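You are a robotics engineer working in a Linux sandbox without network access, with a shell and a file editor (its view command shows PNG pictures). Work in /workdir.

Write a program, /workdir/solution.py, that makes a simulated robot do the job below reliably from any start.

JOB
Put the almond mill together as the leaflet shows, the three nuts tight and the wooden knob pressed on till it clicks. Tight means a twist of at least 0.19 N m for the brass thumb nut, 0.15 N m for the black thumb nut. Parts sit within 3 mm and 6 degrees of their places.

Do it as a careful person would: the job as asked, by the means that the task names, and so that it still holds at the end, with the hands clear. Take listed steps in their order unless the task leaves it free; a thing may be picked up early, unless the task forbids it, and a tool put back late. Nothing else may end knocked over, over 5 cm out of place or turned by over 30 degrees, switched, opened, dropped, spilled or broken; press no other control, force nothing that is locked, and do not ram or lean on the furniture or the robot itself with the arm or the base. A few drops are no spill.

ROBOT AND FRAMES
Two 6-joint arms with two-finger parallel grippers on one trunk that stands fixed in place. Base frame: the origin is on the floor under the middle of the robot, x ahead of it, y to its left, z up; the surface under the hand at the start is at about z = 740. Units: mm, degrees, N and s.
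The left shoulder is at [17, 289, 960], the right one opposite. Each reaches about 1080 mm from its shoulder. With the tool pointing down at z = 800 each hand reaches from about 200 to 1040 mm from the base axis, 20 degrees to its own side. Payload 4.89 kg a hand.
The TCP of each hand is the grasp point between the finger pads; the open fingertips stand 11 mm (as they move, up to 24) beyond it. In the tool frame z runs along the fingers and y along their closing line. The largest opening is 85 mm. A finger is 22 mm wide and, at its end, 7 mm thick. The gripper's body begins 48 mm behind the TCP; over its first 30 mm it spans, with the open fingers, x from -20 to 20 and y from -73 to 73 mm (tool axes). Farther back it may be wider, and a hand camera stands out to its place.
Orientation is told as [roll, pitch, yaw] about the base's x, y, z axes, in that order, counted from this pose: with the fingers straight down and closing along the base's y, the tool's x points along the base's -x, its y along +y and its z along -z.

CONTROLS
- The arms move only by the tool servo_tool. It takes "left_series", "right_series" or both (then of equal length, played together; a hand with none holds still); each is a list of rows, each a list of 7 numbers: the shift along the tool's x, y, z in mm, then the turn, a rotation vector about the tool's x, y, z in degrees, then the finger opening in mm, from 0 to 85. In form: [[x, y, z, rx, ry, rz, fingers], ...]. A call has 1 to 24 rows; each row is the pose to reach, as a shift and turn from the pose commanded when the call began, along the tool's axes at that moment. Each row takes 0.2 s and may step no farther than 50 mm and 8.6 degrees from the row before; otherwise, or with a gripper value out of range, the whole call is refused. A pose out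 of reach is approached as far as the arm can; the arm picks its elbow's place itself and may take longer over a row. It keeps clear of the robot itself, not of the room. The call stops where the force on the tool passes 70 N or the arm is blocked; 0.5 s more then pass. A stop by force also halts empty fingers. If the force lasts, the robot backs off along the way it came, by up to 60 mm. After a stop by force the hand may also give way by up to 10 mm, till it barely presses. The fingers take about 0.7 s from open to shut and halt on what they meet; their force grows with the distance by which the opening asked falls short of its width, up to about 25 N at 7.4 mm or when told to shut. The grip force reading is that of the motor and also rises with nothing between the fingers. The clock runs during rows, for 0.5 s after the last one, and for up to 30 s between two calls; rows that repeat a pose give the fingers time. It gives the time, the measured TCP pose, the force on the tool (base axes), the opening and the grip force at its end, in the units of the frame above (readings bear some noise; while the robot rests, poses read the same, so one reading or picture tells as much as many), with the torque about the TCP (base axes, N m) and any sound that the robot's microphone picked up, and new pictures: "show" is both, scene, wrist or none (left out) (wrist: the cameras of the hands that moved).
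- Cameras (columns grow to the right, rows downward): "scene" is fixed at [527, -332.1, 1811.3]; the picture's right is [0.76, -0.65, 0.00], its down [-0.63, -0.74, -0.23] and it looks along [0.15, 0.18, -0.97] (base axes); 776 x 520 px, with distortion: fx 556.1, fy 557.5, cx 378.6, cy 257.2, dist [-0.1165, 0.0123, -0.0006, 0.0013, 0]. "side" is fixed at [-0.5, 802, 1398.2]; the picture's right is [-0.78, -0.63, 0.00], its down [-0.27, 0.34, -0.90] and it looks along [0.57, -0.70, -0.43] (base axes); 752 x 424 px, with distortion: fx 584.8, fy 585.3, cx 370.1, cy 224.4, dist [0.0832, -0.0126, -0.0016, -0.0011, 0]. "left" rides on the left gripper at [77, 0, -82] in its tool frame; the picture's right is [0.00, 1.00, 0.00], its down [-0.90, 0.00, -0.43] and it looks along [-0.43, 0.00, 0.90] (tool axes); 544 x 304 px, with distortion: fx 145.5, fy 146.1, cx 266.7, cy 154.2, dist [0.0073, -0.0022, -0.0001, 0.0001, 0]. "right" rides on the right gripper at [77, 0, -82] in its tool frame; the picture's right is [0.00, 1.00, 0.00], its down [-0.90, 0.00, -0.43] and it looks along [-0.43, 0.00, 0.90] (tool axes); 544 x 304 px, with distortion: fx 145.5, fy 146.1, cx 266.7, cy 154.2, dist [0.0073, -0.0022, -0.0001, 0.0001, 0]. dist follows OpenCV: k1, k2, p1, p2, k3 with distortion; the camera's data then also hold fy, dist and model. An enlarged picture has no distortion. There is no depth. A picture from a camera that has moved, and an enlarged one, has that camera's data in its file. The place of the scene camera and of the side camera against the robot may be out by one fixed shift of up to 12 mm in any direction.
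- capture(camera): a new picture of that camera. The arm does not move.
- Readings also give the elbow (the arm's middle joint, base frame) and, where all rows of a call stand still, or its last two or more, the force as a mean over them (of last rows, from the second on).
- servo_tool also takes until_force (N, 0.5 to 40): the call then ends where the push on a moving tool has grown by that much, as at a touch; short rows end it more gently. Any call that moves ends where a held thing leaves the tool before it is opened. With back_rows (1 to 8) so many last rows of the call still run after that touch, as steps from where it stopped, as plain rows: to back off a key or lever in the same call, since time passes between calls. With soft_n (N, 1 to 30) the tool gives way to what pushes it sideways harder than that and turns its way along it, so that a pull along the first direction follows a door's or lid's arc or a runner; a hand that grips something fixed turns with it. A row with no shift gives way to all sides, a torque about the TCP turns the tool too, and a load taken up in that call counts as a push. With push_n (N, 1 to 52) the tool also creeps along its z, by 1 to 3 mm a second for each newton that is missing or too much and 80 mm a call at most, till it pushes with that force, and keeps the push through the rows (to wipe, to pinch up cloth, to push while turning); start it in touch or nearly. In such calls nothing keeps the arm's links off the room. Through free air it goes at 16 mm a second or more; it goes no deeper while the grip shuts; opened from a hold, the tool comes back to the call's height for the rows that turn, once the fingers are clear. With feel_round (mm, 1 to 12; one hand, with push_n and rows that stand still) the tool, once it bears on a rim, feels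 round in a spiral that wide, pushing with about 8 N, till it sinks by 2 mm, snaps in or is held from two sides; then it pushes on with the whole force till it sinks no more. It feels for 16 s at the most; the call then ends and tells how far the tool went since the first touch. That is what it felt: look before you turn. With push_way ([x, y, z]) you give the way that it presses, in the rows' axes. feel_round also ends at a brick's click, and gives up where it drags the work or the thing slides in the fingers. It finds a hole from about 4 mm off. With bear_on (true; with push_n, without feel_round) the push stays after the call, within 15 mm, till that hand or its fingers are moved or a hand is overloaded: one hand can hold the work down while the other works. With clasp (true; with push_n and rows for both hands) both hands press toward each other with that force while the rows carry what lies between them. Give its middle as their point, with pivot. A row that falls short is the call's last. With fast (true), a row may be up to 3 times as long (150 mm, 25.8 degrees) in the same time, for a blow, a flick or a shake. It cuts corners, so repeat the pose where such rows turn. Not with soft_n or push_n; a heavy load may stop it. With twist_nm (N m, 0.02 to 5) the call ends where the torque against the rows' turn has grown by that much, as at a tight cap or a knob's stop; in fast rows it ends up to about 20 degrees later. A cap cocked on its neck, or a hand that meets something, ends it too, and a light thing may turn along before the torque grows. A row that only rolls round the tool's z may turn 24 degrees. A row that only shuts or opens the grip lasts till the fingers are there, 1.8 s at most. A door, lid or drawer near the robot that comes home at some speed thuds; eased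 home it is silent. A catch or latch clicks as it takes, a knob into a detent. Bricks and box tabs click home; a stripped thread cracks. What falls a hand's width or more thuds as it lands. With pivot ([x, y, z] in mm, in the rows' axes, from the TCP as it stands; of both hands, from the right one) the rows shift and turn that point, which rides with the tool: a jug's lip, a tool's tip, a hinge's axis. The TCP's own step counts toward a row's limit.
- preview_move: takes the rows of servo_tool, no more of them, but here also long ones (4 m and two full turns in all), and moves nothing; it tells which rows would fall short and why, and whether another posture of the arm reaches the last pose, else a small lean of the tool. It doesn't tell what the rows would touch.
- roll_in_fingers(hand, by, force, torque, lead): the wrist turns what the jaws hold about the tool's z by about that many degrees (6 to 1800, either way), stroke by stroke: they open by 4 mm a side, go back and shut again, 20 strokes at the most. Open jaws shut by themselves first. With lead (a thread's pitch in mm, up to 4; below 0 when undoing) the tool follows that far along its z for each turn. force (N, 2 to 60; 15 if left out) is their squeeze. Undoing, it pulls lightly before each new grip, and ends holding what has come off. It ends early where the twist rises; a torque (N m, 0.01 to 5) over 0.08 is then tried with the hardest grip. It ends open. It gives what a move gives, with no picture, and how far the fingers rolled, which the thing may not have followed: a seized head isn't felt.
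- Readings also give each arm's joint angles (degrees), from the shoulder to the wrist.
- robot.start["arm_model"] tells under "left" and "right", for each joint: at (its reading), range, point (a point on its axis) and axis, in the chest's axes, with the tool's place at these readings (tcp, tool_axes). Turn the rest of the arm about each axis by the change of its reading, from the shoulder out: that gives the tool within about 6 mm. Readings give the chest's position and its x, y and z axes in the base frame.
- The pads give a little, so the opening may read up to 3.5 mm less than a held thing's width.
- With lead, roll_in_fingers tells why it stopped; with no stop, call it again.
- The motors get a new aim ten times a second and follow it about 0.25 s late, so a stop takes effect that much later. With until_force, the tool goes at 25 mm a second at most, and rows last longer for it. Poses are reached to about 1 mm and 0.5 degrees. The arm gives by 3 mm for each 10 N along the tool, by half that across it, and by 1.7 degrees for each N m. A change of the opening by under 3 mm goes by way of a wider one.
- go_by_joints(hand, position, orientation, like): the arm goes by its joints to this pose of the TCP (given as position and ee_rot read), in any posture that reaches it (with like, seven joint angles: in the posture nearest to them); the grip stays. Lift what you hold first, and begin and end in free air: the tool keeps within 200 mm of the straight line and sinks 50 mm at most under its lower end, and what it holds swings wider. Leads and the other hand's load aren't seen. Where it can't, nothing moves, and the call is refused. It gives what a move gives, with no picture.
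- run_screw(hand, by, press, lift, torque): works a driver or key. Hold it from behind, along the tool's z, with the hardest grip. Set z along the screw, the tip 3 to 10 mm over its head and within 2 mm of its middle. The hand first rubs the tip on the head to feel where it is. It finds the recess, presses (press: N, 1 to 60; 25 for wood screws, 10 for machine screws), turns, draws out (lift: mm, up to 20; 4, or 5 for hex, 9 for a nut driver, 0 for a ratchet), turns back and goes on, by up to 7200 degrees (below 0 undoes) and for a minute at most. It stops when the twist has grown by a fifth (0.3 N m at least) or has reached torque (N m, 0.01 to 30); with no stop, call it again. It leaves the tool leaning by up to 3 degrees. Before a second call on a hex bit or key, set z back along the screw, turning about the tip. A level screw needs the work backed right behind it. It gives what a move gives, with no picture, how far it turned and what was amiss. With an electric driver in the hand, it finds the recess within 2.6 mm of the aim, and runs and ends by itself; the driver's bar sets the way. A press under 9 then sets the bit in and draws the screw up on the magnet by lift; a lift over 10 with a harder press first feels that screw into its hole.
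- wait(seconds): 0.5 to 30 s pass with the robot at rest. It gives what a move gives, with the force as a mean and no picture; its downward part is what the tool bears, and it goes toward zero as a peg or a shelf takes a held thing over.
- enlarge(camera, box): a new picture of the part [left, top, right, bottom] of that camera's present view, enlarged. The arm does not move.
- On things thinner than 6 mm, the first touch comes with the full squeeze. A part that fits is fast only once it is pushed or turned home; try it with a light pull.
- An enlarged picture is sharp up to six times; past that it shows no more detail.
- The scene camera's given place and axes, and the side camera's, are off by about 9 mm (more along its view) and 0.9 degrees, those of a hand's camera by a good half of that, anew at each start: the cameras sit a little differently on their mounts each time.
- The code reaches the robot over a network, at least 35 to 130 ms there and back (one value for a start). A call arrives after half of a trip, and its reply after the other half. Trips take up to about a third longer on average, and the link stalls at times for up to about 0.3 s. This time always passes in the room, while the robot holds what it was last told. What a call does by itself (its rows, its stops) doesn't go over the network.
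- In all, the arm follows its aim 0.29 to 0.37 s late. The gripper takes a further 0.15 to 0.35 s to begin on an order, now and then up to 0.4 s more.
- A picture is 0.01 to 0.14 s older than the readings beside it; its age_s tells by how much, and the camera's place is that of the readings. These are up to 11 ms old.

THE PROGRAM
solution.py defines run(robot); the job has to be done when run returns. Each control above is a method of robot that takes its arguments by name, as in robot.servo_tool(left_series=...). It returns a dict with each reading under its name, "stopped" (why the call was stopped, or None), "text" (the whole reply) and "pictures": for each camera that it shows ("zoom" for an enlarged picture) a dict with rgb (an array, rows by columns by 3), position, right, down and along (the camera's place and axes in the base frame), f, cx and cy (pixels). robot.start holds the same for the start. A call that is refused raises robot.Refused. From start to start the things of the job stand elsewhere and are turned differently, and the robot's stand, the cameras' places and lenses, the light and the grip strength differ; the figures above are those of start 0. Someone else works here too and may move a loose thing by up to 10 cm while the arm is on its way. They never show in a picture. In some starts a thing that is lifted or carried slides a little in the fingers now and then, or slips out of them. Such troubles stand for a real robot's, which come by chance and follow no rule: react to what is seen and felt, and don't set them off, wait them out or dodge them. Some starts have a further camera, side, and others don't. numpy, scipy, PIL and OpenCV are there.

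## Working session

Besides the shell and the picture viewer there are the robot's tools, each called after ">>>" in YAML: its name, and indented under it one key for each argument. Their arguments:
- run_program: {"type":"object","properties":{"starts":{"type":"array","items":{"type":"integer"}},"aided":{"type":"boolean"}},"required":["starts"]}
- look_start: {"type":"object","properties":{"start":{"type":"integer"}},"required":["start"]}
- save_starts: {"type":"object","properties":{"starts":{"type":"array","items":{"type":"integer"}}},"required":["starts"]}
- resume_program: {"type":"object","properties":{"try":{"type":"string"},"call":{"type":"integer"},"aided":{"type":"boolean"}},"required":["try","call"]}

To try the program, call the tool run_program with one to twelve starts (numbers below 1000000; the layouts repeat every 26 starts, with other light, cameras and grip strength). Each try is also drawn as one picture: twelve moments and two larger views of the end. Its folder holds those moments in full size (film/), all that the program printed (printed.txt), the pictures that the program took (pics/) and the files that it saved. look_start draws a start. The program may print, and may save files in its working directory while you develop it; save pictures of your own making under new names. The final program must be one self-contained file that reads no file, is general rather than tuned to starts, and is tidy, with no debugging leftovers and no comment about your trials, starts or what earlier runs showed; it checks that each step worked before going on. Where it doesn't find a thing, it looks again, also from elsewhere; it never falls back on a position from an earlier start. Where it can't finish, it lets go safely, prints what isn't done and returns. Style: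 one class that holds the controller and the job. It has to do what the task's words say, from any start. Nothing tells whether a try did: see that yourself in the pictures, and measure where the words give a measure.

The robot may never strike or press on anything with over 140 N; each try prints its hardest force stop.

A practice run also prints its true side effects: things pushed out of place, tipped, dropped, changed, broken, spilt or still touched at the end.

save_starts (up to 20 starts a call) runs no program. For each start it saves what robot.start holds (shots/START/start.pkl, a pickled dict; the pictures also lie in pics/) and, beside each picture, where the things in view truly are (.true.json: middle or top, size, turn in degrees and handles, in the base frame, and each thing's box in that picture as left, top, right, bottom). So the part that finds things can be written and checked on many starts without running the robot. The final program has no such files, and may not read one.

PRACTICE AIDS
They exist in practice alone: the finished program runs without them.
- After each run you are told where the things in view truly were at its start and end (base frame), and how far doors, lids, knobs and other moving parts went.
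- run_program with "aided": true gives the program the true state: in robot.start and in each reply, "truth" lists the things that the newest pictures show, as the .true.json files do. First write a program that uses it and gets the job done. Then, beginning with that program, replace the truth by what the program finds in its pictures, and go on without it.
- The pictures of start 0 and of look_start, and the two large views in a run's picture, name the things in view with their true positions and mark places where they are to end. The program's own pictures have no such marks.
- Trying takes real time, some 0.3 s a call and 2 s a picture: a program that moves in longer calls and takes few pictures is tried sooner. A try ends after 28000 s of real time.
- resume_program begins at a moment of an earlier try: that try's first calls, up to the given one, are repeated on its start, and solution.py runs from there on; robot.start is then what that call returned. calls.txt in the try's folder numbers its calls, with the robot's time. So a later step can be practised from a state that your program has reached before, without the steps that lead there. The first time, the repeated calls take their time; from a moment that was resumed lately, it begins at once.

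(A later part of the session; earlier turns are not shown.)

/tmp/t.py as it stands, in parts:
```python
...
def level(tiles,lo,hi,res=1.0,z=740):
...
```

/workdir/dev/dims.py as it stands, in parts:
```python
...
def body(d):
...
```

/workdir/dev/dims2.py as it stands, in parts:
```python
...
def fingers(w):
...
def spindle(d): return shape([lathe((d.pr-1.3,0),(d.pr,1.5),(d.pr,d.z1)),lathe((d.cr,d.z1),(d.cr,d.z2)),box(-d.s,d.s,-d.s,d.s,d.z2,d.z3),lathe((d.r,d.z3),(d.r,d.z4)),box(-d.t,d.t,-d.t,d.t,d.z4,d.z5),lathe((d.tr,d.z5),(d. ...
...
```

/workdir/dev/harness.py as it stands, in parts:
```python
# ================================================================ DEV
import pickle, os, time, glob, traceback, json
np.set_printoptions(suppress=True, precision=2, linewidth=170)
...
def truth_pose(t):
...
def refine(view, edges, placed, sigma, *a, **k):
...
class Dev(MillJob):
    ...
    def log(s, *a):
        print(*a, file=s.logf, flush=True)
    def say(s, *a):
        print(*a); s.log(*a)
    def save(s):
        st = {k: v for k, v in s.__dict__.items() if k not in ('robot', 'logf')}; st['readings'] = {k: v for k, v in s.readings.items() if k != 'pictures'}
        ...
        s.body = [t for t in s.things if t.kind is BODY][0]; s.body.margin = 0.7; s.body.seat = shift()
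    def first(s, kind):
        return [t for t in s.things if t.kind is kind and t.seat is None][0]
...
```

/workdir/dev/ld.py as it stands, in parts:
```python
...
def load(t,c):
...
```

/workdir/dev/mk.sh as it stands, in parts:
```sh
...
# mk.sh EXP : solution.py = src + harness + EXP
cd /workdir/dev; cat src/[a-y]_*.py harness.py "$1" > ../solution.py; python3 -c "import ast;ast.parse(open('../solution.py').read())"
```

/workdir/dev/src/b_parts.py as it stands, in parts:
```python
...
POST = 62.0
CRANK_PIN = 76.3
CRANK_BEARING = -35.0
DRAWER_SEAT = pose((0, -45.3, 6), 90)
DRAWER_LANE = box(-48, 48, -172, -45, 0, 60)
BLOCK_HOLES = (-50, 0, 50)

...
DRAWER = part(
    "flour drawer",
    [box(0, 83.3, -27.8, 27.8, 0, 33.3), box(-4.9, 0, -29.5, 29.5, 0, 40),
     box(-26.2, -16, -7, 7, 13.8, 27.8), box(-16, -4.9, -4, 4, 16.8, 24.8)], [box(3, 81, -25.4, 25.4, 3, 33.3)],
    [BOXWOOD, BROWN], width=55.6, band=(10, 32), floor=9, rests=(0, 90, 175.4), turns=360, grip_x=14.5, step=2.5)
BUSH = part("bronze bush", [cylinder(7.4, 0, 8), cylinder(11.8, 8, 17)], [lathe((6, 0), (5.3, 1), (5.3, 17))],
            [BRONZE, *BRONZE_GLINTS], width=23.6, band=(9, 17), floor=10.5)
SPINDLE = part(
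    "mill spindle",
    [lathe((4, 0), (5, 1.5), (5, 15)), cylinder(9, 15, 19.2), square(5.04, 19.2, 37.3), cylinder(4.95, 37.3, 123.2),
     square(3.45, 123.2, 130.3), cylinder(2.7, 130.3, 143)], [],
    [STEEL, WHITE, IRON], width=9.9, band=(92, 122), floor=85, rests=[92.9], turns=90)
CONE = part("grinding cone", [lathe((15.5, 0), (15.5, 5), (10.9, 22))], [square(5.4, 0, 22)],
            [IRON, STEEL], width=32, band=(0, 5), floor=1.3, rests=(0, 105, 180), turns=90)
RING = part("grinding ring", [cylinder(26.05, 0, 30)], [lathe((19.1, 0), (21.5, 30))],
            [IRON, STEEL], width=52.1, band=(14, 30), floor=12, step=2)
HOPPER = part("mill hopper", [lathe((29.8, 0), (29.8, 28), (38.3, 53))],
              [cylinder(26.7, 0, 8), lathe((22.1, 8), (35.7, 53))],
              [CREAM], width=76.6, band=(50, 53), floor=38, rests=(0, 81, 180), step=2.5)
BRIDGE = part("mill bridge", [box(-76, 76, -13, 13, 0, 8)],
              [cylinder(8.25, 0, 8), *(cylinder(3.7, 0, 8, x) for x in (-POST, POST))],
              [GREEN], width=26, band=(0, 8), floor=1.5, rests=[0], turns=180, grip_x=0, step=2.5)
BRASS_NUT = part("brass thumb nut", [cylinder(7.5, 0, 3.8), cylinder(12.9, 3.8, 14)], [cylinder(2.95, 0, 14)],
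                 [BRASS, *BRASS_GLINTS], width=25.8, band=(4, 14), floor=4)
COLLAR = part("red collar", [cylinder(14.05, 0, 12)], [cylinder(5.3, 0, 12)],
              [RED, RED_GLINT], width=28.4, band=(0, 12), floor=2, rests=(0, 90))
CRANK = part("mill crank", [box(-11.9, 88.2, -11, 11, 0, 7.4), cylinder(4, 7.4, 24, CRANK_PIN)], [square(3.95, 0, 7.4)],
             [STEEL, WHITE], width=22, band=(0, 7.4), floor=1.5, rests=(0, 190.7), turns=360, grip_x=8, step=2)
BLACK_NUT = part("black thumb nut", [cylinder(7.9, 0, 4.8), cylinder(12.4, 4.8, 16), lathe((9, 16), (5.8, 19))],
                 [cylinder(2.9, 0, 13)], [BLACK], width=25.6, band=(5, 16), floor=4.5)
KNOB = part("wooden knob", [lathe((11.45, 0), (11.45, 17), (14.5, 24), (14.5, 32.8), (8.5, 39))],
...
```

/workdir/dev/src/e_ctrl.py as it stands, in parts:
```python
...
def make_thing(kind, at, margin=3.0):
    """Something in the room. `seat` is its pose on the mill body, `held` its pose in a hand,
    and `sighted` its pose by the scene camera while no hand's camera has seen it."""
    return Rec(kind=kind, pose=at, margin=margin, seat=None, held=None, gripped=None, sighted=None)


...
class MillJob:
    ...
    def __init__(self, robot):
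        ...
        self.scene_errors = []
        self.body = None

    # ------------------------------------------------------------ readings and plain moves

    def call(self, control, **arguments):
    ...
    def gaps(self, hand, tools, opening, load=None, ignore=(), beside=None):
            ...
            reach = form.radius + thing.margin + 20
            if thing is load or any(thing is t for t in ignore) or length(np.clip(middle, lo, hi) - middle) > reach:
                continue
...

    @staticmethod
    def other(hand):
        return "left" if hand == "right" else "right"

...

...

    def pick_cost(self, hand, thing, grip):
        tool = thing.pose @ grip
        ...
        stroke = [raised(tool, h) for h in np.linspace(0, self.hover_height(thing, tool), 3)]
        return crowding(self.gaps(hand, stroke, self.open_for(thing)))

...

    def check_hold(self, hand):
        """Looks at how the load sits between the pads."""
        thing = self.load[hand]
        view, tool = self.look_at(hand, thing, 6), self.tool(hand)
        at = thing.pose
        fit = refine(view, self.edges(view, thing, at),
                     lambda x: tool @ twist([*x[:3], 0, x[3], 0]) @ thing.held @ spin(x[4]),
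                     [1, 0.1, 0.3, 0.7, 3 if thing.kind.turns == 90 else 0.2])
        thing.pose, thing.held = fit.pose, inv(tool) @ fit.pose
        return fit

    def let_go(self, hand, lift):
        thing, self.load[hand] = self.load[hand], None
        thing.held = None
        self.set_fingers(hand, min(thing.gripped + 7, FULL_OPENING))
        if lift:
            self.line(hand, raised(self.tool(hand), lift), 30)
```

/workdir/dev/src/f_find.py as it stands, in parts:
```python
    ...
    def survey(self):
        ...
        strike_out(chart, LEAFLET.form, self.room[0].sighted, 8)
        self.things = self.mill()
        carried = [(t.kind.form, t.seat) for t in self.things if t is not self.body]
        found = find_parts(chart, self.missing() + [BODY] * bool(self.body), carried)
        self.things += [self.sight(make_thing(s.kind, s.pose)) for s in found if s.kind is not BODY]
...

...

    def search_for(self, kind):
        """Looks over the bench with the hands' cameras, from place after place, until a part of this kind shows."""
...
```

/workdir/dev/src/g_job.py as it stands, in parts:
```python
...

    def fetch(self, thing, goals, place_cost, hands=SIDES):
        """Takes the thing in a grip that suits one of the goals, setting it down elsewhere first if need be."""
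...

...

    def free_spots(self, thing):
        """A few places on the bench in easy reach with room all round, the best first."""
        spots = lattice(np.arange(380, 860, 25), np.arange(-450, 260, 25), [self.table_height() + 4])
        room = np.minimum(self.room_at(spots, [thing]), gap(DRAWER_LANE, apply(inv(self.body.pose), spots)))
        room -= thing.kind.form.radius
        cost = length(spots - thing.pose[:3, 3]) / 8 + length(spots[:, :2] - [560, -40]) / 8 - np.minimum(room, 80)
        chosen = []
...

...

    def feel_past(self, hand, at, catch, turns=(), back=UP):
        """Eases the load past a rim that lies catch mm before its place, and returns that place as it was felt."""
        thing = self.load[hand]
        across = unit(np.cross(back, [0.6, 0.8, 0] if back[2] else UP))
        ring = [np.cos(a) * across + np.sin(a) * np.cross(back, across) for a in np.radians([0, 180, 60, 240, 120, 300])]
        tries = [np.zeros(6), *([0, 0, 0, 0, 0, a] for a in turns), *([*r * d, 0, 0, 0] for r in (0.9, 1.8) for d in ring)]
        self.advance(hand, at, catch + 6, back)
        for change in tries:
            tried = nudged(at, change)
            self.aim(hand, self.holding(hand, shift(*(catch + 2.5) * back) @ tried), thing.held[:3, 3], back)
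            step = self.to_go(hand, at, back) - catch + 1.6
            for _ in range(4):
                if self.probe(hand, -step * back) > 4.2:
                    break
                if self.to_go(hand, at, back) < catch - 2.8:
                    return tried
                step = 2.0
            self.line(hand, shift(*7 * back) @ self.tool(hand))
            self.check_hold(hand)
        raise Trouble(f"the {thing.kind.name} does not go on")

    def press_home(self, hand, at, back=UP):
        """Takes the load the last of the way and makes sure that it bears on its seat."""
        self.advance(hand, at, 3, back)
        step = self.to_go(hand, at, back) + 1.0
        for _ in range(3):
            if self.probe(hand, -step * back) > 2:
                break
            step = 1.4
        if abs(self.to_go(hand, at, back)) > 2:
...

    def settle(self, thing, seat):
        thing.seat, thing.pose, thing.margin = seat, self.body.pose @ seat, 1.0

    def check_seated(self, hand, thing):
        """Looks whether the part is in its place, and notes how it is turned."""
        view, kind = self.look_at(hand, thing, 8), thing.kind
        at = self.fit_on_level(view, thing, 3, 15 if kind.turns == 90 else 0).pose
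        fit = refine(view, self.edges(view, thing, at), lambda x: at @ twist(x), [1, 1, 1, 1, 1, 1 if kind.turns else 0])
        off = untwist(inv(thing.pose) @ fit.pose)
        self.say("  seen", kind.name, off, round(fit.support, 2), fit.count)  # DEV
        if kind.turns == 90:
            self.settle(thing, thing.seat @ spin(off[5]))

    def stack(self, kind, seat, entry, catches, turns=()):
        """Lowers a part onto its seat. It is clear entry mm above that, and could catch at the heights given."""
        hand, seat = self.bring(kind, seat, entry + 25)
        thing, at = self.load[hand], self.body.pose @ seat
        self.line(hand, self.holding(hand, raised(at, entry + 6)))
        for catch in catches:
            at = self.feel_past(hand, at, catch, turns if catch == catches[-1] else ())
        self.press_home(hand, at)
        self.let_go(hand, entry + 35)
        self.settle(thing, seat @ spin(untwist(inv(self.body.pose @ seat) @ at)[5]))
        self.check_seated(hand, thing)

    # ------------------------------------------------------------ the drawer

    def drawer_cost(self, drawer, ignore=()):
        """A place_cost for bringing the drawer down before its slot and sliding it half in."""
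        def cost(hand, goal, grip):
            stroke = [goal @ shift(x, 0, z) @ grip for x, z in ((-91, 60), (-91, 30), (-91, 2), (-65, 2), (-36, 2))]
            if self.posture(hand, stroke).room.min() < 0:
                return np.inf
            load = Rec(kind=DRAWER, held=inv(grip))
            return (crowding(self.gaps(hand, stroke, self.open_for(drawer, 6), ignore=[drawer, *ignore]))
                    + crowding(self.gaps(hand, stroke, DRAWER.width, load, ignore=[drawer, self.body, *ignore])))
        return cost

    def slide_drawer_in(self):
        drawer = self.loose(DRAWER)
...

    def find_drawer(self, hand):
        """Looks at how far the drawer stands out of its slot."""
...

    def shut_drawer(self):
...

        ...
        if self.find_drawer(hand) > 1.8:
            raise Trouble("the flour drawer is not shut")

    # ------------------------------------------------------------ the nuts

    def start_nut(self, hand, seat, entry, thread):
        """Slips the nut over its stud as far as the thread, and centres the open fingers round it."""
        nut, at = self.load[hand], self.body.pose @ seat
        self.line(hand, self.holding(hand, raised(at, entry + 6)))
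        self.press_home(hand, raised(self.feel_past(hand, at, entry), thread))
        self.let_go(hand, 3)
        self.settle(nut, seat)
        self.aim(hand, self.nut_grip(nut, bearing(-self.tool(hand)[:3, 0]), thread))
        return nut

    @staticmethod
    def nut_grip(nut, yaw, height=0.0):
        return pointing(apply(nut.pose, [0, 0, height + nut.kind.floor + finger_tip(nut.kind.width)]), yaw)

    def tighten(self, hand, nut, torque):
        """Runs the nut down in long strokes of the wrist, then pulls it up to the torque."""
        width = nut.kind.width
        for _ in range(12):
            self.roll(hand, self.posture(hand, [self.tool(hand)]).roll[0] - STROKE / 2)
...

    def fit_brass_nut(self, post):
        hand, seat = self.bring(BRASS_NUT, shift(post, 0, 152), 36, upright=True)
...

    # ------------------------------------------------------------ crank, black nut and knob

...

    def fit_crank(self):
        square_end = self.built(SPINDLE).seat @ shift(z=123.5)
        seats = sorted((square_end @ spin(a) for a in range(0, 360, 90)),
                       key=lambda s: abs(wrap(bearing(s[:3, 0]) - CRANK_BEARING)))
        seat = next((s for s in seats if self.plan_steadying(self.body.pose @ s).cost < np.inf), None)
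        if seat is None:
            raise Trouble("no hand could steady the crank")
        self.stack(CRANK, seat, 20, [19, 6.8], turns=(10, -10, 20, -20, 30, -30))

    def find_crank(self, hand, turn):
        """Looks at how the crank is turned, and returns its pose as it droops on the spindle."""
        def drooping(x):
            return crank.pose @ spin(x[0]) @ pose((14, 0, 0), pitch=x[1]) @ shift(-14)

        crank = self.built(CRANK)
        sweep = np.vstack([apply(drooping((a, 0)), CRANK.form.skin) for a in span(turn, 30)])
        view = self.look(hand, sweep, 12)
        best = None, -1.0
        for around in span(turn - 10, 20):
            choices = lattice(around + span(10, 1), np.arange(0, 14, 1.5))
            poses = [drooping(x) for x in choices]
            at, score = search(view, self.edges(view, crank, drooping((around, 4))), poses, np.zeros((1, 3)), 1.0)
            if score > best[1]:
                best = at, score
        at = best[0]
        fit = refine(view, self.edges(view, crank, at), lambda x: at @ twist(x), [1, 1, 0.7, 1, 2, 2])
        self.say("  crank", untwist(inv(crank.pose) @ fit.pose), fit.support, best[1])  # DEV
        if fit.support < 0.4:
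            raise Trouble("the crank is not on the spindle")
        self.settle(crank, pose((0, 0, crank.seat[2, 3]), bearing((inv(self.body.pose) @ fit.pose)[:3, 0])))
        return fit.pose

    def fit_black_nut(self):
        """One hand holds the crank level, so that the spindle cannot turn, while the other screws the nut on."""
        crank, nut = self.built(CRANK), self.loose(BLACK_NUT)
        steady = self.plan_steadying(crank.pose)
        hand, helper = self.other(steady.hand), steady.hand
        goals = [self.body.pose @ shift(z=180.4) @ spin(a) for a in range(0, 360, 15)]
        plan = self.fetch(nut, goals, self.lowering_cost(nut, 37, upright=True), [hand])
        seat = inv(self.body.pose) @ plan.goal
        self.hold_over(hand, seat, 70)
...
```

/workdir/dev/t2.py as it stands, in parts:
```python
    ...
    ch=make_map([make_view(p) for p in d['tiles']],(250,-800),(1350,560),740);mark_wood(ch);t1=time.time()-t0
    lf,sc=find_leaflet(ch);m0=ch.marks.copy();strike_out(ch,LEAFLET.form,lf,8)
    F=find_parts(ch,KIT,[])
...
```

```bash
cd /workdir/dev
python3 - <<'EOF'
def sub(path, old, new):
    s = open(path).read()
    assert s.count(old) == 1, (path, old, s.count(old))
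    open(path, 'w').write(s.replace(old, new))
def between(path, start, end, new):
    s = open(path).read()
    a = s.index(start); b = s.index(end, a) if end else len(s)
    open(path, 'w').write(s[:a] + new + s[b:])
E, F, G = 'src/e_ctrl.py', 'src/f_find.py', 'src/g_job.py'

sub(E, '''    """Something in the room. `seat` is its pose on the mill body, `held` its pose in a hand,
    and `sighted` its pose by the scene camera while no hand's camera has seen it."""
    return Rec(kind=kind, pose=at, margin=margin, seat=None, held=None, gripped=None, sighted=None)
''', '''    """Something in the room. `seat` is its pose on the mill body and `stage` the step that put it there,
    `held` its pose in a hand, and `sighted` its pose by the scene camera while no hand's camera has seen it."""
    return Rec(kind=kind, pose=at, margin=margin, seat=None, stage=None, held=None, gripped=None, sighted=None)


def among(thing, things):
    return any(thing is t for t in things)
''')
sub(E, 'if thing is load or any(thing is t for t in ignore) or', 'if thing is load or among(thing, ignore) or')
sub(E, '''        self.body = None
''', '''        self.body = None
        self.stage = 0
        self.placing = []
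''')
between(E, '    def check_hold(', '    def let_go(', '''    def check_hold(self, hand):
        """Looks at how the load sits between the pads, and follows it if it has slid."""
        def fit_near(held, sigma):
            return refine(view, self.edges(view, thing, tool @ held),
                          lambda x: tool @ twist([*x[:3], 0, x[3], 0]) @ held @ spin(x[4]),
                          [*sigma, 3 if thing.kind.turns == 90 else 0.2])

        thing = self.load[hand]
        view, tool = self.look_at(hand, thing, 10), self.tool(hand)
        fit = fit_near(thing.held, [1, 0.1, 0.3, 0.7])
        tipped = [tool @ pose(pitch=a) @ thing.held for a in span(14, 2)]
        shifts = lattice(span(7, 0.7), [0], span(9, 0.7)) @ tool[:3, :3].T
        slid = search(view, self.edges(view, thing, thing.pose), tipped, shifts, 0.7)[0]
        wider = fit_near(inv(tool) @ slid, [1.5, 0.1, 1.5, 3])
        self.log("  hold", thing.kind.name, untwist(inv(tool) @ fit.pose @ inv(thing.held)), round(fit.support, 2), untwist(inv(tool) @ wider.pose @ inv(thing.held)), round(wider.support, 2), self.true_hold(hand))  # DEV
        if wider.support > fit.support + 0.12:
            self.say("  slid", thing.kind.name, self.n, untwist(inv(tool) @ wider.pose @ inv(thing.held)), round(fit.support, 2), round(wider.support, 2))  # DEV
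            fit = wider
        thing.pose, thing.held = fit.pose, inv(tool) @ fit.pose

''')

sub(F, '''        self.things = self.mill()
        carried = [(t.kind.form, t.seat) for t in self.things if t is not self.body]
''', '''        self.things = [t for t in self.mill() if t is self.body or t.stage < self.stage]
        carried = [(t.kind.form, t.seat) for t in self.things if t is not self.body] + self.placing
''')
sub(F, '''    def search_for(self, kind):''', '''    def look_over(self, point):
        """Brings an empty hand to where its camera sees this point of the mill closely, and returns the hand."""
        def cost(choice):
            hand, turn, tool = choice
            return (crowding(self.gaps(hand, [tool], 40) - 10) + abs(turn) / 90 + length(tool[:3, 3] - point) / 40
                    + length((tool - self.tool(hand))[:3, 3]) / 400)

        front = bearing(self.body.pose[:3, 1])
        choices = [(hand, turn, pointing(point, front + turn, tilt) @ shift(z=-distance)) for hand in SIDES
                   for turn in (0, 40, -40, 180) for tilt in (0, 20) for distance in (65, 100, 150)]
        hand, _, tool = cheapest(choices, cost, "no place to look at the mill from")
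        self.park(self.other(hand))
        self.travel(hand, tool, 40)
        self.find_mill(hand)
        return hand

    def left_on_mill(self, kind, seat, reach, back=UP):
        """A part that was lost sight of and has come to rest on its seat or up to reach mm before it, or None."""
        self.placing = [(kind.form, seat)]
        if not among(kind, self.missing()):
            return None
        thing = make_thing(kind, self.body.pose @ seat, 1.0)
        stretch = np.vstack([apply(shift(*d * back) @ seat, kind.form.skin) for d in (0, reach)])
        hand = self.look_over(apply(self.body.pose, (stretch.min(0) + stretch.max(0)) / 2))
        view, fits = self.look(hand, apply(self.body.pose, stretch), 8), []
        turns = span(45, 6) if kind.turns == 90 else [0]
        for depth in np.arange(0, reach + 5, 10):
            at = self.body.pose @ shift(*depth * back) @ seat
            shifts = lattice(span(1.5, 0.75), span(1.5, 0.75), [0]) + span(5, 0.7)[:, None, None] * (self.body.pose[:3, :3] @ back)
            at = search(view, self.edges(view, thing, at), [at @ spin(a) for a in turns], shifts.reshape(-1, 3), 0.7)[0]
            fits.append(refine(view, self.edges(view, thing, at), lambda x: at @ twist(x), [1, 1, 1, 3, 3, 2], (3, 2, 2)))
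        fit = max(fits, key=lambda f: f.support)
        self.say("  left on mill", kind.name, untwist(inv(thing.pose) @ fit.pose), round(fit.support, 2), fit.count)  # DEV
        if fit.support < 0.5:
            return None
        thing.pose = fit.pose
        self.things.append(thing)
        return thing

    def search_for(self, kind):''')

between(G, '    def fetch(', '    def free_spots(', '''    def movable(self):
        return [t for t in self.things if t.seat is None and not among(t.kind, (BLOCK, SPINDLE))]

    def clear_away(self, cost, keep):
        """Sets aside as few loose parts as it takes for cost(things to ignore) to be finite. False if none helps."""
        blockers = [t for t in self.movable() if t is not keep]
        if cost(blockers) == np.inf:
            return False
        for thing in sorted(blockers, key=lambda t: -t.kind.form.radius):
            rest = [t for t in blockers if t is not thing]
            blockers = rest if cost(rest) < np.inf else blockers
        for thing in blockers:
            self.set_aside(thing)
        return True

    def fetch(self, thing, goals, place_cost, hands=SIDES):
        """Takes the thing in a grip that suits one of the goals, making room or setting it down elsewhere if need be."""
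        def picking(ignore):
            costs = (self.pick_cost(hand, thing, grip.at, ignore) for grip, hand in product(self.grips(thing), SIDES))
            return next((cost for cost in costs if cost < np.inf), np.inf)

        for _ in range(6):
            plan = self.plan(thing, goals, place_cost, hands)
            if plan is not None:
                if self.take(thing, plan):
                    return plan
            elif picking(()) < np.inf:
                self.set_aside(thing)
            elif not self.clear_away(picking, thing):
                break
        raise Trouble(f"no way to take the {thing.kind.name}")

    def room_at(self, points, ignore):
        """How far each point is from the nearest thing."""
        return np.min([gap(solid, apply(inv(thing.pose), points)) for thing in [*self.room, *self.strangers, *self.things]
                       if not among(thing, ignore) for solid in thing.kind.form.solids], axis=0)

    def from_edge(self, points):
        return -apply(inv(self.front_edge), points)[..., 0]

''')
sub(G, '''        room = np.minimum(self.room_at(spots, [thing]), gap(DRAWER_LANE, apply(inv(self.body.pose), spots)))
        room -= thing.kind.form.radius
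''', '''        room = np.min([self.room_at(spots, [thing]), self.from_edge(spots) - 30,
                       gap(DRAWER_LANE, apply(inv(self.body.pose), spots))], axis=0) - thing.kind.form.radius
''')
sub(E, '''    def pick_cost(self, hand, thing, grip):''', '''    def pick_cost(self, hand, thing, grip, ignore=()):''')
sub(E, 'return crowding(self.gaps(hand, stroke, self.open_for(thing)))', 'return crowding(self.gaps(hand, stroke, self.open_for(thing), ignore=ignore))')
sub('src/b_parts.py', 'DRAWER_LANE = box(-48, 48, -172, -45, 0, 60)', 'DRAWER_LANE = box(-55, 55, -170, -45, 0, 60)')

between(G, '    def feel_past(', '    def press_home(', '''    def feel_past(self, hand, at, catch, turns=(), back=UP):
        """Eases the load past a rim that lies catch mm before its place, and returns that place as it was felt."""
        thing = self.load[hand]
        across = unit(np.cross(back, [0.6, 0.8, 0] if back[2] else UP))
        ring = [np.cos(a) * across + np.sin(a) * np.cross(back, across) for a in np.radians([0, 180, 60, 240, 120, 300])]
        tries = [np.zeros(6), *([0, 0, 0, 0, 0, a] for a in turns), *([*r * d, 0, 0, 0] for r in (0.9, 1.8) for d in ring)]
        self.advance(hand, at, catch + 6, back)
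        steers = 3
        while tries:
            change = tries.pop(0)
            tried = nudged(at, change)
            self.aim(hand, self.holding(hand, shift(*(catch + 2.5) * back) @ tried), thing.held[:3, 3], back)
            step = self.to_go(hand, at, back) - catch + 1.6
            for _ in range(4):
                if self.probe(hand, -step * back) > 4.2:
                    break
                if self.to_go(hand, at, back) < catch - 2.8:
                    return tried
                step = 2.0
            sideways = np.cross(back, np.cross(self.force(hand) - self.free_force[hand], back))
            self.say("  caught", thing.kind.name, self.n, catch, np.array(change, float), round(self.to_go(hand, at, back), 1), self.force(hand) - self.free_force[hand], self.true_off(thing, at))  # DEV
            if steers and length(sideways) > 1.5:
                steers -= 1
                tries.insert(0, np.add(change, [*unit(sideways), 0, 0, 0]))
            self.line(hand, shift(*7 * back) @ self.tool(hand))
            self.check_hold(hand)
        raise Trouble(f"the {thing.kind.name} does not go on")

''')
between(G, '    def settle(', '    # ------------------------------------------------------------ the drawer', '''    def settle(self, thing, seat):
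        """Counts the thing as part of the mill, at this pose on the body."""
        thing.seat, thing.pose, thing.margin = seat, self.body.pose @ seat, 1.0
        thing.stage = thing.stage or self.stage

    def check_seated(self, hand, thing):
        """Looks whether the part is in its place, and notes how it is turned."""
        view, kind = self.look_at(hand, thing, 8), thing.kind
        at = self.fit_on_level(view, thing, 3, 15 if kind.turns == 90 else 0).pose
        fit = refine(view, self.edges(view, thing, at), lambda x: at @ twist(x), [1, 1, 1, 1, 1, 1 if kind.turns else 0])
        off = untwist(inv(thing.pose) @ fit.pose)
        self.say("  seen", kind.name, off, round(fit.support, 2), fit.count, self.true_off(thing, thing.pose))  # DEV
        if fit.support < 0.35 or abs(off[2]) > 2.5:
            raise Trouble(f"the {kind.name} is not in its place")
        if kind.turns == 90:
            self.settle(thing, thing.seat @ spin(off[5]))

    def lower_onto(self, kind, seat, entry, catches, turns=()):
        """Lowers a part onto its seat. It is clear entry mm above that, and could catch at the heights given."""
        hand, seat = self.bring(kind, seat, entry + 25)
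        thing, at = self.load[hand], self.body.pose @ seat
        self.line(hand, self.holding(hand, raised(at, entry + 6)))
        for catch in catches:
            at = self.feel_past(hand, at, catch, turns if catch == catches[-1] else ())
        self.press_home(hand, at)
        self.let_go(hand, entry + 35)
        self.settle(thing, seat @ spin(untwist(inv(self.body.pose @ seat) @ at)[5]))
        return hand, thing

    def stack(self, kind, seat, entry, catches, turns=()):
        thing = self.left_on_mill(kind, seat, entry)
        off = thing and untwist(inv(self.body.pose @ seat) @ thing.pose)
        if thing and abs(off[2]) < 2:
            self.settle(thing, seat @ spin(off[5]))
        else:
            self.check_seated(*self.lower_onto(kind, seat, entry, catches, turns))

''')
between(G, '    def slide_drawer_in(', '    def find_drawer(', '''    def move_mill(self):
        """Stands the body where its slot faces the robot and has room before it."""
        def cost(at):
            own = apply(at, lattice(span(85, 17), span(60, 15), [3]))
            lane = apply(at, skin(DRAWER_LANE, 12))
            room = min(self.room_at(own, [self.body]).min() - 10, self.from_edge(own).min() - 40,
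                       self.room_at(lane, [self.body, *self.movable()]).min() - 10)
            return (crowding(np.array([room / 2])) + length((at - self.body.pose)[:3, 3]) / 100
                    + abs(bearing(at[:3, 0]) + 90) / 60)

        spots = self.body.pose[:3, 3] + lattice(np.arange(-200, 60, 20), span(160, 20), [0])
        costs = [(cost(at), at) for at in (pose(spot, yaw) for spot in spots for yaw in (-120, -90, -60))]
        goals = [at for least, at in sorted(costs, key=lambda pair: pair[0])[:6] if least < np.inf]
        plan = self.fetch(self.body, goals, self.lowering_cost(self.body, 50))
        self.put_down(plan.hand, plan.goal)
        self.find_mill(plan.hand)

    def make_room_for(self, drawer):
        def cost(ignore):
            home, sliding = self.body.pose @ DRAWER_SEAT, self.drawer_cost(drawer, ignore)
            return min(sliding(hand, home, grip.at) for hand in SIDES for grip in grips)

        grips = self.grips(make_thing(DRAWER, self.body.pose @ DRAWER_SEAT))[:6]
        if not self.clear_away(cost, drawer):
            self.move_mill()
            self.clear_away(cost, drawer)

    def slide_drawer_in(self):
        drawer = self.loose(DRAWER)
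        self.make_room_for(drawer)
        hand = self.fetch(drawer, [self.body.pose @ DRAWER_SEAT], self.drawer_cost(drawer)).hand
        self.hold_over(hand, DRAWER_SEAT @ shift(-91), 60)
        at = self.body.pose @ DRAWER_SEAT @ shift(z=2.2)
        back = -at[:3, 0]
        self.line(hand, self.holding(hand, at @ shift(-91, 0, 45)))
        self.advance(hand, at @ shift(-91), 0)
        self.exits[hand].insert(0, self.tool(hand)[:3, 3])
        at = self.feel_past(hand, at, 83.3, back=back)
        self.advance(hand, at, 36, back)
        self.probe(hand, -2 * UP)
        self.let_go(hand, 55)
        self.exits[hand] = []
        self.settle(drawer, DRAWER_SEAT @ shift(-36))

''')
sub(G, '''            raise Trouble("the flour drawer is not shut")
''', '''            raise Trouble("the flour drawer is not shut")

    def fit_drawer(self):
        drawer = self.left_on_mill(DRAWER, DRAWER_SEAT, 45, np.array([0.0, -1.0, 0.0]))
        if drawer:
            self.settle(drawer, inv(self.body.pose) @ drawer.pose)
        else:
            self.slide_drawer_in()
        self.shut_drawer()
''')
between(G, '    def start_nut(', '    @staticmethod\n    def nut_grip', '''    def start_nut(self, hand, seat, entry, thread):
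        """Slips the nut over its stud as far as the thread, and centres the open fingers round it."""
        nut, at = self.load[hand], self.body.pose @ seat
        self.line(hand, self.holding(hand, raised(at, entry + 6)))
        self.press_home(hand, raised(self.feel_past(hand, at, entry), thread))
        self.let_go(hand, 3)
        self.settle(nut, seat)
        self.aim(hand, self.nut_grip(nut, bearing(-self.tool(hand)[:3, 0]), thread))
        return nut

    def reach_round(self, hand, nut, height=0.0):
        """Brings the open fingers round a nut that is height mm up its stud."""
        grip = self.nut_grip(nut, self.posture(hand, [self.nut_grip(nut, 0)]).heading[0], height)
        self.travel(hand, raised(grip, 45), nut.kind.width + 10)
        if self.touch(hand, grip, 6):
            raise Trouble(f"the fingers do not get round the {nut.kind.name}")

''')
between(G, '    def fit_brass_nut(', '    # ------------------------------------------------------------ crank', '''    def nut_on_stud(self, kind, seat):
        """A nut that is on its stud already, with how far up; else None and 0."""
        nut = self.left_on_mill(kind, seat, 10)
        height = nut and (inv(self.body.pose @ seat) @ nut.pose)[2, 3]
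        if not nut or height > 8.5:
            return None, 0.0
        self.settle(nut, seat)
        return nut, max(height, 0.0)

    def fit_brass_nut(self, post):
        seat = shift(post, 0, 152)
        nut, height = self.nut_on_stud(BRASS_NUT, seat)
        if nut:
            turning = self.lowering_cost(nut, 40)
            hand = cheapest(SIDES, lambda h: turning(h, self.nut_grip(nut, 0), shift()) - SIDES[h] * nut.pose[1, 3] / 1000,
                            "no hand reaches the brass thumb nut")
            self.park(self.other(hand))
            self.reach_round(hand, nut, height)
        else:
            hand, seat = self.bring(BRASS_NUT, seat, 36, upright=True)
            nut = self.start_nut(hand, seat, 11, 6)
        self.tighten(hand, nut, BRASS_TORQUE)
        self.line(hand, raised(self.tool(hand), 45))
        self.find_mill(hand)
        self.check_seated(hand, nut)

''')
between(G, '    def fit_crank(', None, '''    def fit_crank(self):
        square_end = self.built(SPINDLE).seat @ shift(z=123.5)
        seats = sorted((square_end @ spin(a) for a in range(0, 360, 90)),
                       key=lambda s: abs(wrap(bearing(s[:3, 0]) - CRANK_BEARING)))
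        self.placing = [(CRANK.form, seat) for seat in seats]
        if among(CRANK, self.missing()):
            hand, crank = self.look_over(apply(self.body.pose @ square_end, [0, 0, 40])), make_thing(CRANK, shift())
            self.settle(crank, seats[0])
            self.things.append(crank)
            try:
                self.find_crank(hand, 190)
                return
            except Trouble:
                self.things.pop()
        seat = next((s for s in seats if self.plan_steadying(self.body.pose @ s).cost < np.inf), None)
        if seat is None:
            raise Trouble("no hand could steady the crank")
        hand, _ = self.lower_onto(CRANK, seat, 20, [19, 6.8], turns=(10, -10, 20, -20, 30, -30))
        self.find_crank(hand, 20)

    def set_crank(self, angle):
        self.settle(self.built(CRANK), pose((0, 0, self.built(CRANK).seat[2, 3]), angle))
        for knob in (t for t in self.mill() if t.kind is KNOB):
            self.settle(knob, self.built(CRANK).seat @ KNOB_ON_CRANK)

    def find_crank(self, hand, turn):
        """Looks at how the crank is turned, and returns its pose as it droops and leans with the spindle."""
        def drooping(x):
            return crank.pose @ spin(x[0]) @ pose((14, 0, 0), pitch=x[1]) @ shift(-14)

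        crank = self.built(CRANK)
        view = self.look(hand, np.vstack([apply(drooping((a, 0)), CRANK.form.skin) for a in span(turn, 30)]), 12)
        shifts = lattice(span(2.4, 0.8), span(2.4, 0.8), [0])
        droops = [0, 1.5] if any(t.kind is BLACK_NUT for t in self.mill()) else np.arange(0, 15, 2)
        at, _ = max((search(view, self.edges(view, crank, drooping((around, np.mean(droops)))),
                            [drooping(x) for x in lattice(around + span(10, 1), droops)], shifts, 0.8)
                     for around in span(turn - 10, 20)), key=lambda pair: pair[1])
        fit = refine(view, self.edges(view, crank, at), lambda x: at @ twist(x), [1, 1, 0.5, 1, 2, 2], (3, 2.5, 2, 2))
        self.say("  crank", untwist(inv(crank.pose) @ fit.pose), round(fit.support, 2), fit.count, self.true_off(crank, fit.pose))  # DEV
        if fit.support < 0.45:
            self.stage = crank.stage
            raise Trouble("the crank is not on the spindle")
        self.set_crank(bearing((inv(self.body.pose) @ fit.pose)[:3, 0]))
        return fit.pose

    def steady_crank(self, helper, grip, drooping):
        """Takes hold of the crank's far end and lifts it level."""
        crank, tool = self.built(CRANK), drooping @ grip
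        self.travel(helper, tool @ shift(z=-50), 36)
        crank.pose = drooping
        self.close_on(helper, crank, tool, -50 * tool[:3, 2], CRANK.width)
        self.line(helper, self.holding(helper, self.body.pose @ crank.seat), 3)

    def fit_black_nut(self):
        """One hand holds the crank level, so that the spindle cannot turn, while the other screws the nut on."""
        seat = shift(z=180.4)
        nut, height = self.nut_on_stud(BLACK_NUT, seat)
        steady = self.plan_steadying(self.built(CRANK).pose)
        if steady.cost == np.inf:
            raise Trouble("no hand could steady the crank")
        hand, helper = self.other(steady.hand), steady.hand
        if nut:
            self.park(helper)
            self.travel(hand, self.nut_grip(nut, 0, 70), 40)
            self.steady_crank(helper, steady.grip, self.find_crank(hand, 20))
            self.reach_round(hand, nut, height)
        else:
            nut = self.loose(BLACK_NUT)
            goals = [self.body.pose @ seat @ spin(a) for a in range(0, 360, 15)]
            seat = inv(self.body.pose) @ self.fetch(nut, goals, self.lowering_cost(nut, 37, upright=True), [hand]).goal
            self.hold_over(hand, seat, 70)
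            self.steady_crank(helper, steady.grip, self.find_crank(hand, 20))
            self.hold_over(hand, seat, 37)
            self.start_nut(hand, seat, 12.2, 7.3)
        self.tighten(hand, nut, BLACK_TORQUE)
        self.line(hand, raised(self.tool(hand), 45))
        self.let_go(helper, 0)
        self.line(helper, self.tool(helper) @ shift(z=-50))
        self.park(helper)
        self.find_mill(hand)
        self.check_seated(hand, nut)

    def turn_crank(self):
        """Turns the crank, by the black nut, to where the leaflet shows it."""
        nut = self.built(BLACK_NUT)
        hand = self.look_over(nut.pose[:3, 3])
        for _ in range(4):
            self.find_crank(hand, 30)
            turn = wrap(CRANK_BEARING - bearing(self.built(CRANK).seat[:3, 0]))
            if abs(turn) < 3:
                return
            turn = np.clip(turn, -140, 140)
            self.reach_round(hand, nut)
            self.set_fingers(hand, nut.kind.width - 6)
            stuck = self.roll(hand, -turn, twist_nm=0.1)["stopped"]
            self.set_fingers(hand, nut.kind.width + 10)
            self.line(hand, raised(self.tool(hand), 70))
            if stuck:
                break
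            self.set_crank(bearing(self.built(CRANK).seat[:3, 0]) + turn)
        raise Trouble("the crank does not turn to its place")

    def fit_knob(self):
        seat = self.built(CRANK).seat @ KNOB_ON_CRANK
        knob, self.heard = self.left_on_mill(KNOB, seat, 17), ""
        if knob is None:
            hand, seat = self.bring(KNOB, seat, 42)
            knob, at = self.load[hand], self.body.pose @ seat
            at[:3, 3] = (self.find_crank(hand, 20) @ KNOB_ON_CRANK)[:3, 3]
            self.line(hand, self.holding(hand, raised(at, 23)))
            at = self.feel_past(hand, at, 16.6)
            self.advance(hand, at, 6)
            for _ in range(7):
                if self.heard or self.probe(hand, -2 * UP) > 13:
                    break
            self.let_go(hand, 60)
        self.settle(knob, self.built(CRANK).seat @ KNOB_ON_CRANK)
        if not self.heard:
            self.thumb_home(knob)
        hand = self.look_over(apply(knob.pose, KNOB.form.middle))
        self.find_crank(hand, 20)
        self.check_seated(hand, knob)

    def thumb_home(self, knob):
        """Presses on the knob's top with the shut fingers."""
        hand = self.look_over(apply(knob.pose, KNOB.form.middle))
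        top = apply(knob.pose, [0, 0, KNOB.form.hi[2] + finger_tip(0)])
        tool = pointing(top, self.posture(hand, [pointing(top, 0)]).heading[0])
        self.travel(hand, raised(tool, 30), 0)
        self.touch(hand, raised(tool, -12), 22, 2)
        self.line(hand, raised(tool, 30))

    # ------------------------------------------------------------ the whole job

    def steps(self):
        """The leaflet's steps in their order."""
        def cone():
            self.stack(CONE, self.built(SPINDLE).seat @ shift(z=19.2), 124, [104, 18],
                       turns=[sign * angle for angle in range(5, 45, 5) for sign in (1, -1)])

        return [
            ("finding the parts", lambda: None),
            ("the drawer", self.fit_drawer),
            ("the lower bush", lambda: self.stack(BUSH, shift(z=47.5), 8, [7.3])),
            ("the spindle", lambda: self.stack(SPINDLE, pose((0, 0, 49.5), CRANK_BEARING), 15, [14])),
            ("the cone", cone),
            ("the ring", lambda: self.stack(RING, shift(z=55.5), 137, [5])),
            ("the hopper", lambda: self.stack(HOPPER, shift(z=77.5), 115, [7.5])),
            ("the bridge", lambda: self.stack(BRIDGE, shift(z=144), 49, [18])),
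            ("the first brass nut", lambda: self.fit_brass_nut(POST)),
            ("the second brass nut", lambda: self.fit_brass_nut(-POST)),
            ("the upper bush", lambda: self.stack(BUSH, shift(z=144), 49, [28.3, 7.3])),
            ("the red collar", lambda: self.stack(COLLAR, shift(z=161), 32, [11.3])),
            ("the crank", self.fit_crank),
            ("the black nut", self.fit_black_nut),
            ("turning the crank", self.turn_crank),
            ("the knob", self.fit_knob),
            ("turning the crank back", self.turn_crank),
        ]

    def back_out(self, hand):
        """Takes a hand out of the work the way it came. It lets go of what is part of the mill or sticks there."""
        thing = self.load[hand]
        if thing and thing.seat is not None:
            self.let_go(hand, 0)
        elif not thing and self.width(hand) > self.opening[hand] + 1:
            self.set_fingers(hand, min(self.width(hand) + 8, FULL_OPENING))
        while self.exits[hand]:
            goal = shift(*self.exits[hand].pop(0) - self.tool(hand)[:3, 3]) @ self.tool(hand)
            if self.touch(hand, goal, 10, 20) and self.load[hand]:
                self.let_go(hand, 60)
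                self.exits[hand] = []

    def withdraw(self):
        """Backs both hands out of the work, sets down what they hold and parks them."""
        for hand in sorted(SIDES, key=lambda h: -self.tool(h)[2, 3]):
            self.back_out(hand)
        for hand in sorted(SIDES, key=lambda h: bool(self.load[h])):
            if self.load[hand]:
                self.put_back(hand)
            self.park(hand)

    def leave(self):
        """Ends with empty hands, clear of the work."""
        for _ in range(3):
            try:
                return self.withdraw()
            except (Trouble, self.robot.Refused) as trouble:
                print(f"While leaving: {trouble}")
                for hand in SIDES:
                    if self.load[hand]:
                        self.touch(hand, raised(self.tool(hand), self.table_height() - self.tool(hand)[2, 3]), 3)
                        self.let_go(hand, 60)

    def run(self):
        steps = self.steps()
        troubles, unsure = [0] * len(steps), self.body is None
        while self.stage < len(steps) and max(troubles) < ATTEMPTS:
            stage = self.stage
            try:
                if unsure:
                    self.withdraw()
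                    self.survey()
                unsure = False
                steps[stage][1]()
                self.say("done", steps[stage][0], self.n, round(self.readings["clock"]))  # DEV
                self.stage, self.placing = stage + 1, []
            except (Trouble, self.robot.Refused) as trouble:
                print(f"Trouble with {steps[stage][0]}: {trouble}")
                self.say("  at", self.n, self.where())  # DEV
                troubles[stage] += 1
                unsure = True
            if self.stop_here():  # DEV
                return  # DEV
        self.leave()
        undone = [name for name, _ in steps[self.stage:]]
        print("Not done: " + ", ".join(undone) if undone else "The mill is put together.")
''')
sub('src/b_parts.py', 'BLOCK_HOLES = ', 'KNOB_ON_CRANK = shift(CRANK_PIN, 0, 7.4)\nBLOCK_HOLES = ')

H = 'harness.py'
sub(H, '''    def first(s, kind):''', '''    def true_off(s, thing, at):
        c = [t for t in s.readings.get('truth') or [] if t['name'] == thing.kind.name]
        if not c: return ''
        t = min(c, key=lambda t: length((truth_pose(t) - at)[:3, 3])); d = (truth_pose(t) - at)[:3, 3]
        return f"T{d} yaw {wrap(bearing(truth_pose(t)[:3, 0]) - bearing(at[:3, 0]), thing.kind.turns or 1):.0f} tilt {t['tilt']}"
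    def true_hold(s, hand): return s.true_off(s.load[hand], s.load[hand].pose)
    def where(s): return '/'.join(f.name for f in traceback.extract_tb(sys.exc_info()[2])[1:])
    def stop_here(s):
        s.save(); return s.stage >= globals().get('STOP', 99)
    def first(s, kind):''')
sub(H, 'import pickle, os,', 'import sys, pickle, os,')
sub(H, '''    def say(s, *a):
        print(*a); s.log(*a)''', '''    def say(s, *a):
        if not str(a[0]).startswith(globals().get('QUIET', ('done', '  seen', '  crank', '  drawer', '  caught'))): print(*a)
        s.log(*a)''')
EOF
cat > x6.py <<'EOF'
RESUME=[]
def run(robot):
    s=Dev(robot)
    try: s.run()
    except Exception: s.say(traceback.format_exc()[-900:])
    s.save(); print('calls',s.n,'clock',round(s.readings['clock']))
EOF
./mk.sh x6.py; sed -i 's/make_map(\[make_view(p) for p in d\[.tiles.\]\],(250,-800),(1350,560),740)/make_map([make_view(p) for p in d["tiles"]],740)/; s/lf,sc=find_leaflet(ch)/lf,sc=find_leaflet(ch),0/' t2.py
wc -l ../solution.py
```

```text
2073 ../solution.py
```

```bash
cd /workdir/dev; cat > fake.py <<'EOF'
"kinematic fake robot for planner checks: fake.py N.."
import sys,pickle,json,time,os
os.makedirs(f'/tmp/fake{sys.argv[1]}',exist_ok=True);os.chdir(f'/tmp/fake{sys.argv[1]}')
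exec(open('/workdir/solution.py').read())
class Fake:
    class Refused(Exception): pass
    def __init__(s,n):
        d=pickle.load(open(glob.glob(f'/workdir/runs/*_start{n}/survey.pkl')[0],'rb'));s.n=n
        s.start=d['start'];s.st={k:v for k,v in s.start.items() if k not in('pictures','truth')};s.T=d['truth'];s.tiles=d['tiles'];s.k=0;s.st['text']='';s.st['stopped']=None;s.want=0;s.start.pop('truth')
    def enlarge(s,camera,box):
        s.k+=1;return dict(s.st,pictures={'zoom':s.tiles[(s.k-1)%9]})
    def wait(s,seconds): return dict(s.st)
    def servo_tool(s,**a):
        for h in SIDES:
            if h+'_series' in a:
                rows=a[h+'_series'];assert len(rows)<=24;prev=np.eye(4)
                for r in rows:
                    d=untwist(inv(prev)@twist(r));assert length(d[:3])<=50 and (length(d[3:])<=8.6 or length(d[3:5])<1e-6 and abs(d[5])<24),(d,);prev=twist(r)
                T=DBG.job.tool(h)@twist(rows[-1]);s.st[h+'_position']=T[:3,3].round(1).tolist();s.st[h+'_ee_rot']=Rotation.from_matrix((T@DOWN)[:3,:3]).as_euler('xyz',degrees=True).round(1).tolist()
                s.st[h+'_width']=rows[-1][6] or (DBG.job.load[h].gripped if DBG.job.load[h] else s.want);s.st['clock']+=.2*len(rows)+.6
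        return dict(s.st)
_fp=find_parts
def find_parts(chart,wanted,built):
    f=f'/tmp/fp{DBG.job.robot.n}.pkl'
    if not os.path.exists(f): r=_fp(chart,wanted,built);Pk(open(f,'wb')).dump(r);return r
    r=Up(open(f,'rb')).load()
    for q in r: strike_out(chart,q.kind.form,q.pose)
    return r
def true(s,thing):
    t=min((t for t in s.robot.T if t['name']==thing.kind.name),key=lambda t:length((truth_pose(t)-thing.pose)[:2,3]));at=truth_pose(t)
    if thing.pose[2,2]<-.9: at=end_for_end(thing.kind,at)
    if thing.kind.turns!=360: at=at@spin(0)
    if thing.kind.turns!=360:
        p=thing.kind.turns or 1;at=min((at@spin(a) for a in range(0,360,p)),key=lambda a:length(untwist(inv(a)@thing.pose)[3:]))
    return at
def fl(s,hand,thing):
    if thing.sighted is not None:
        at=true(s,thing);e=length((at-thing.pose)[:3,3]);s.errs.append(round(e));s.confirm(thing,at)
def fb(s):
    hand,tool=s.vantage(s.body.pose[:3,3],320);s.travel(hand,tool,85);s.body.sighted=s.body.pose;s.confirm(s.body,true(s,s.body));s.park(hand)
def cal(s,h):
    n=len(list(s.views_round_body(h)));s.calibrated.append(h)
    if n<4: print('views',h,n)
_co=MillJob.close_on
def co(s,hand,thing,tool,back,width):
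    s.robot.want=width;_co(s,hand,thing,tool,back,width);s.picks.append(f"{thing.kind.name.split()[-1][:4]}:{hand[0]}{np.degrees(np.arccos(min(1,-tool[2,2]))):.0f}")
def ph(s,hand,at,back=UP): s.line(hand,s.holding(hand,at));s.heard='snap'
def fc(s,hand,turn):
    c=s.built(CRANK);s.heard='snap';return c.pose@pose((14,0,0),pitch=0 if any(t.kind is BLACK_NUT for t in s.mill()) else 12)@shift(-14)
no=lambda *a:0
Dev.find_loose=fl;Dev.find_body=fb;Dev.calibrate=cal;Dev.close_on=co;Dev.press_home=ph;Dev.find_crank=fc
for k in 'check_hold find_mill look_at check_seated find_drawer tighten save'.split(): setattr(Dev,k,no)
Dev.stop_here=lambda s:s.failed
def wh(s): s.failed=True;return '/'.join(f.name for f in traceback.extract_tb(sys.exc_info()[2])[1:])
Dev.where=wh;Dev.failed=False
for n in map(int,sys.argv[1:]):
    Dev.picks=[];Dev.errs=[];t=time.time();print('==',n);run(Fake(n));print(f'{time.time()-t:.0f}s',' '.join(Dev.picks),Dev.errs,flush=True)
EOF
export OMP_NUM_THREADS=1; (timeout 500 python3 fake.py 16 > /tmp/f16.txt 2>&1 &) ; timeout 500 python3 fake.py 0; sleep 20; cat /tmp/f16.txt
```

```text
== 0
survey ['mill body'] []
The mill is put together.
calls 331 clock 431
48s hopp:r0 draw:r0 draw:r0 bush:l0 spin:l0 cone:l45 ring:l45 hopp:r0 brid:r0 nut:r0 nut:r30 nut:l0 bush:l0 coll:r0 cran:r0 nut:r0 nut:l0 cran:r67 knob:r0 [2, 3, 5, 1, 2, 0, 2, 0, 3, 1, 1, 1, 1, 1]
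== 16
survey ['mill body'] []
Trouble with the lower bush: no way to take the bronze bush
  at 71 <lambda>/stack/lower_onto/bring/fetch
calls 71 clock 111
34s body:l0 draw:r45 draw:r0 draw:r0 [1]
```

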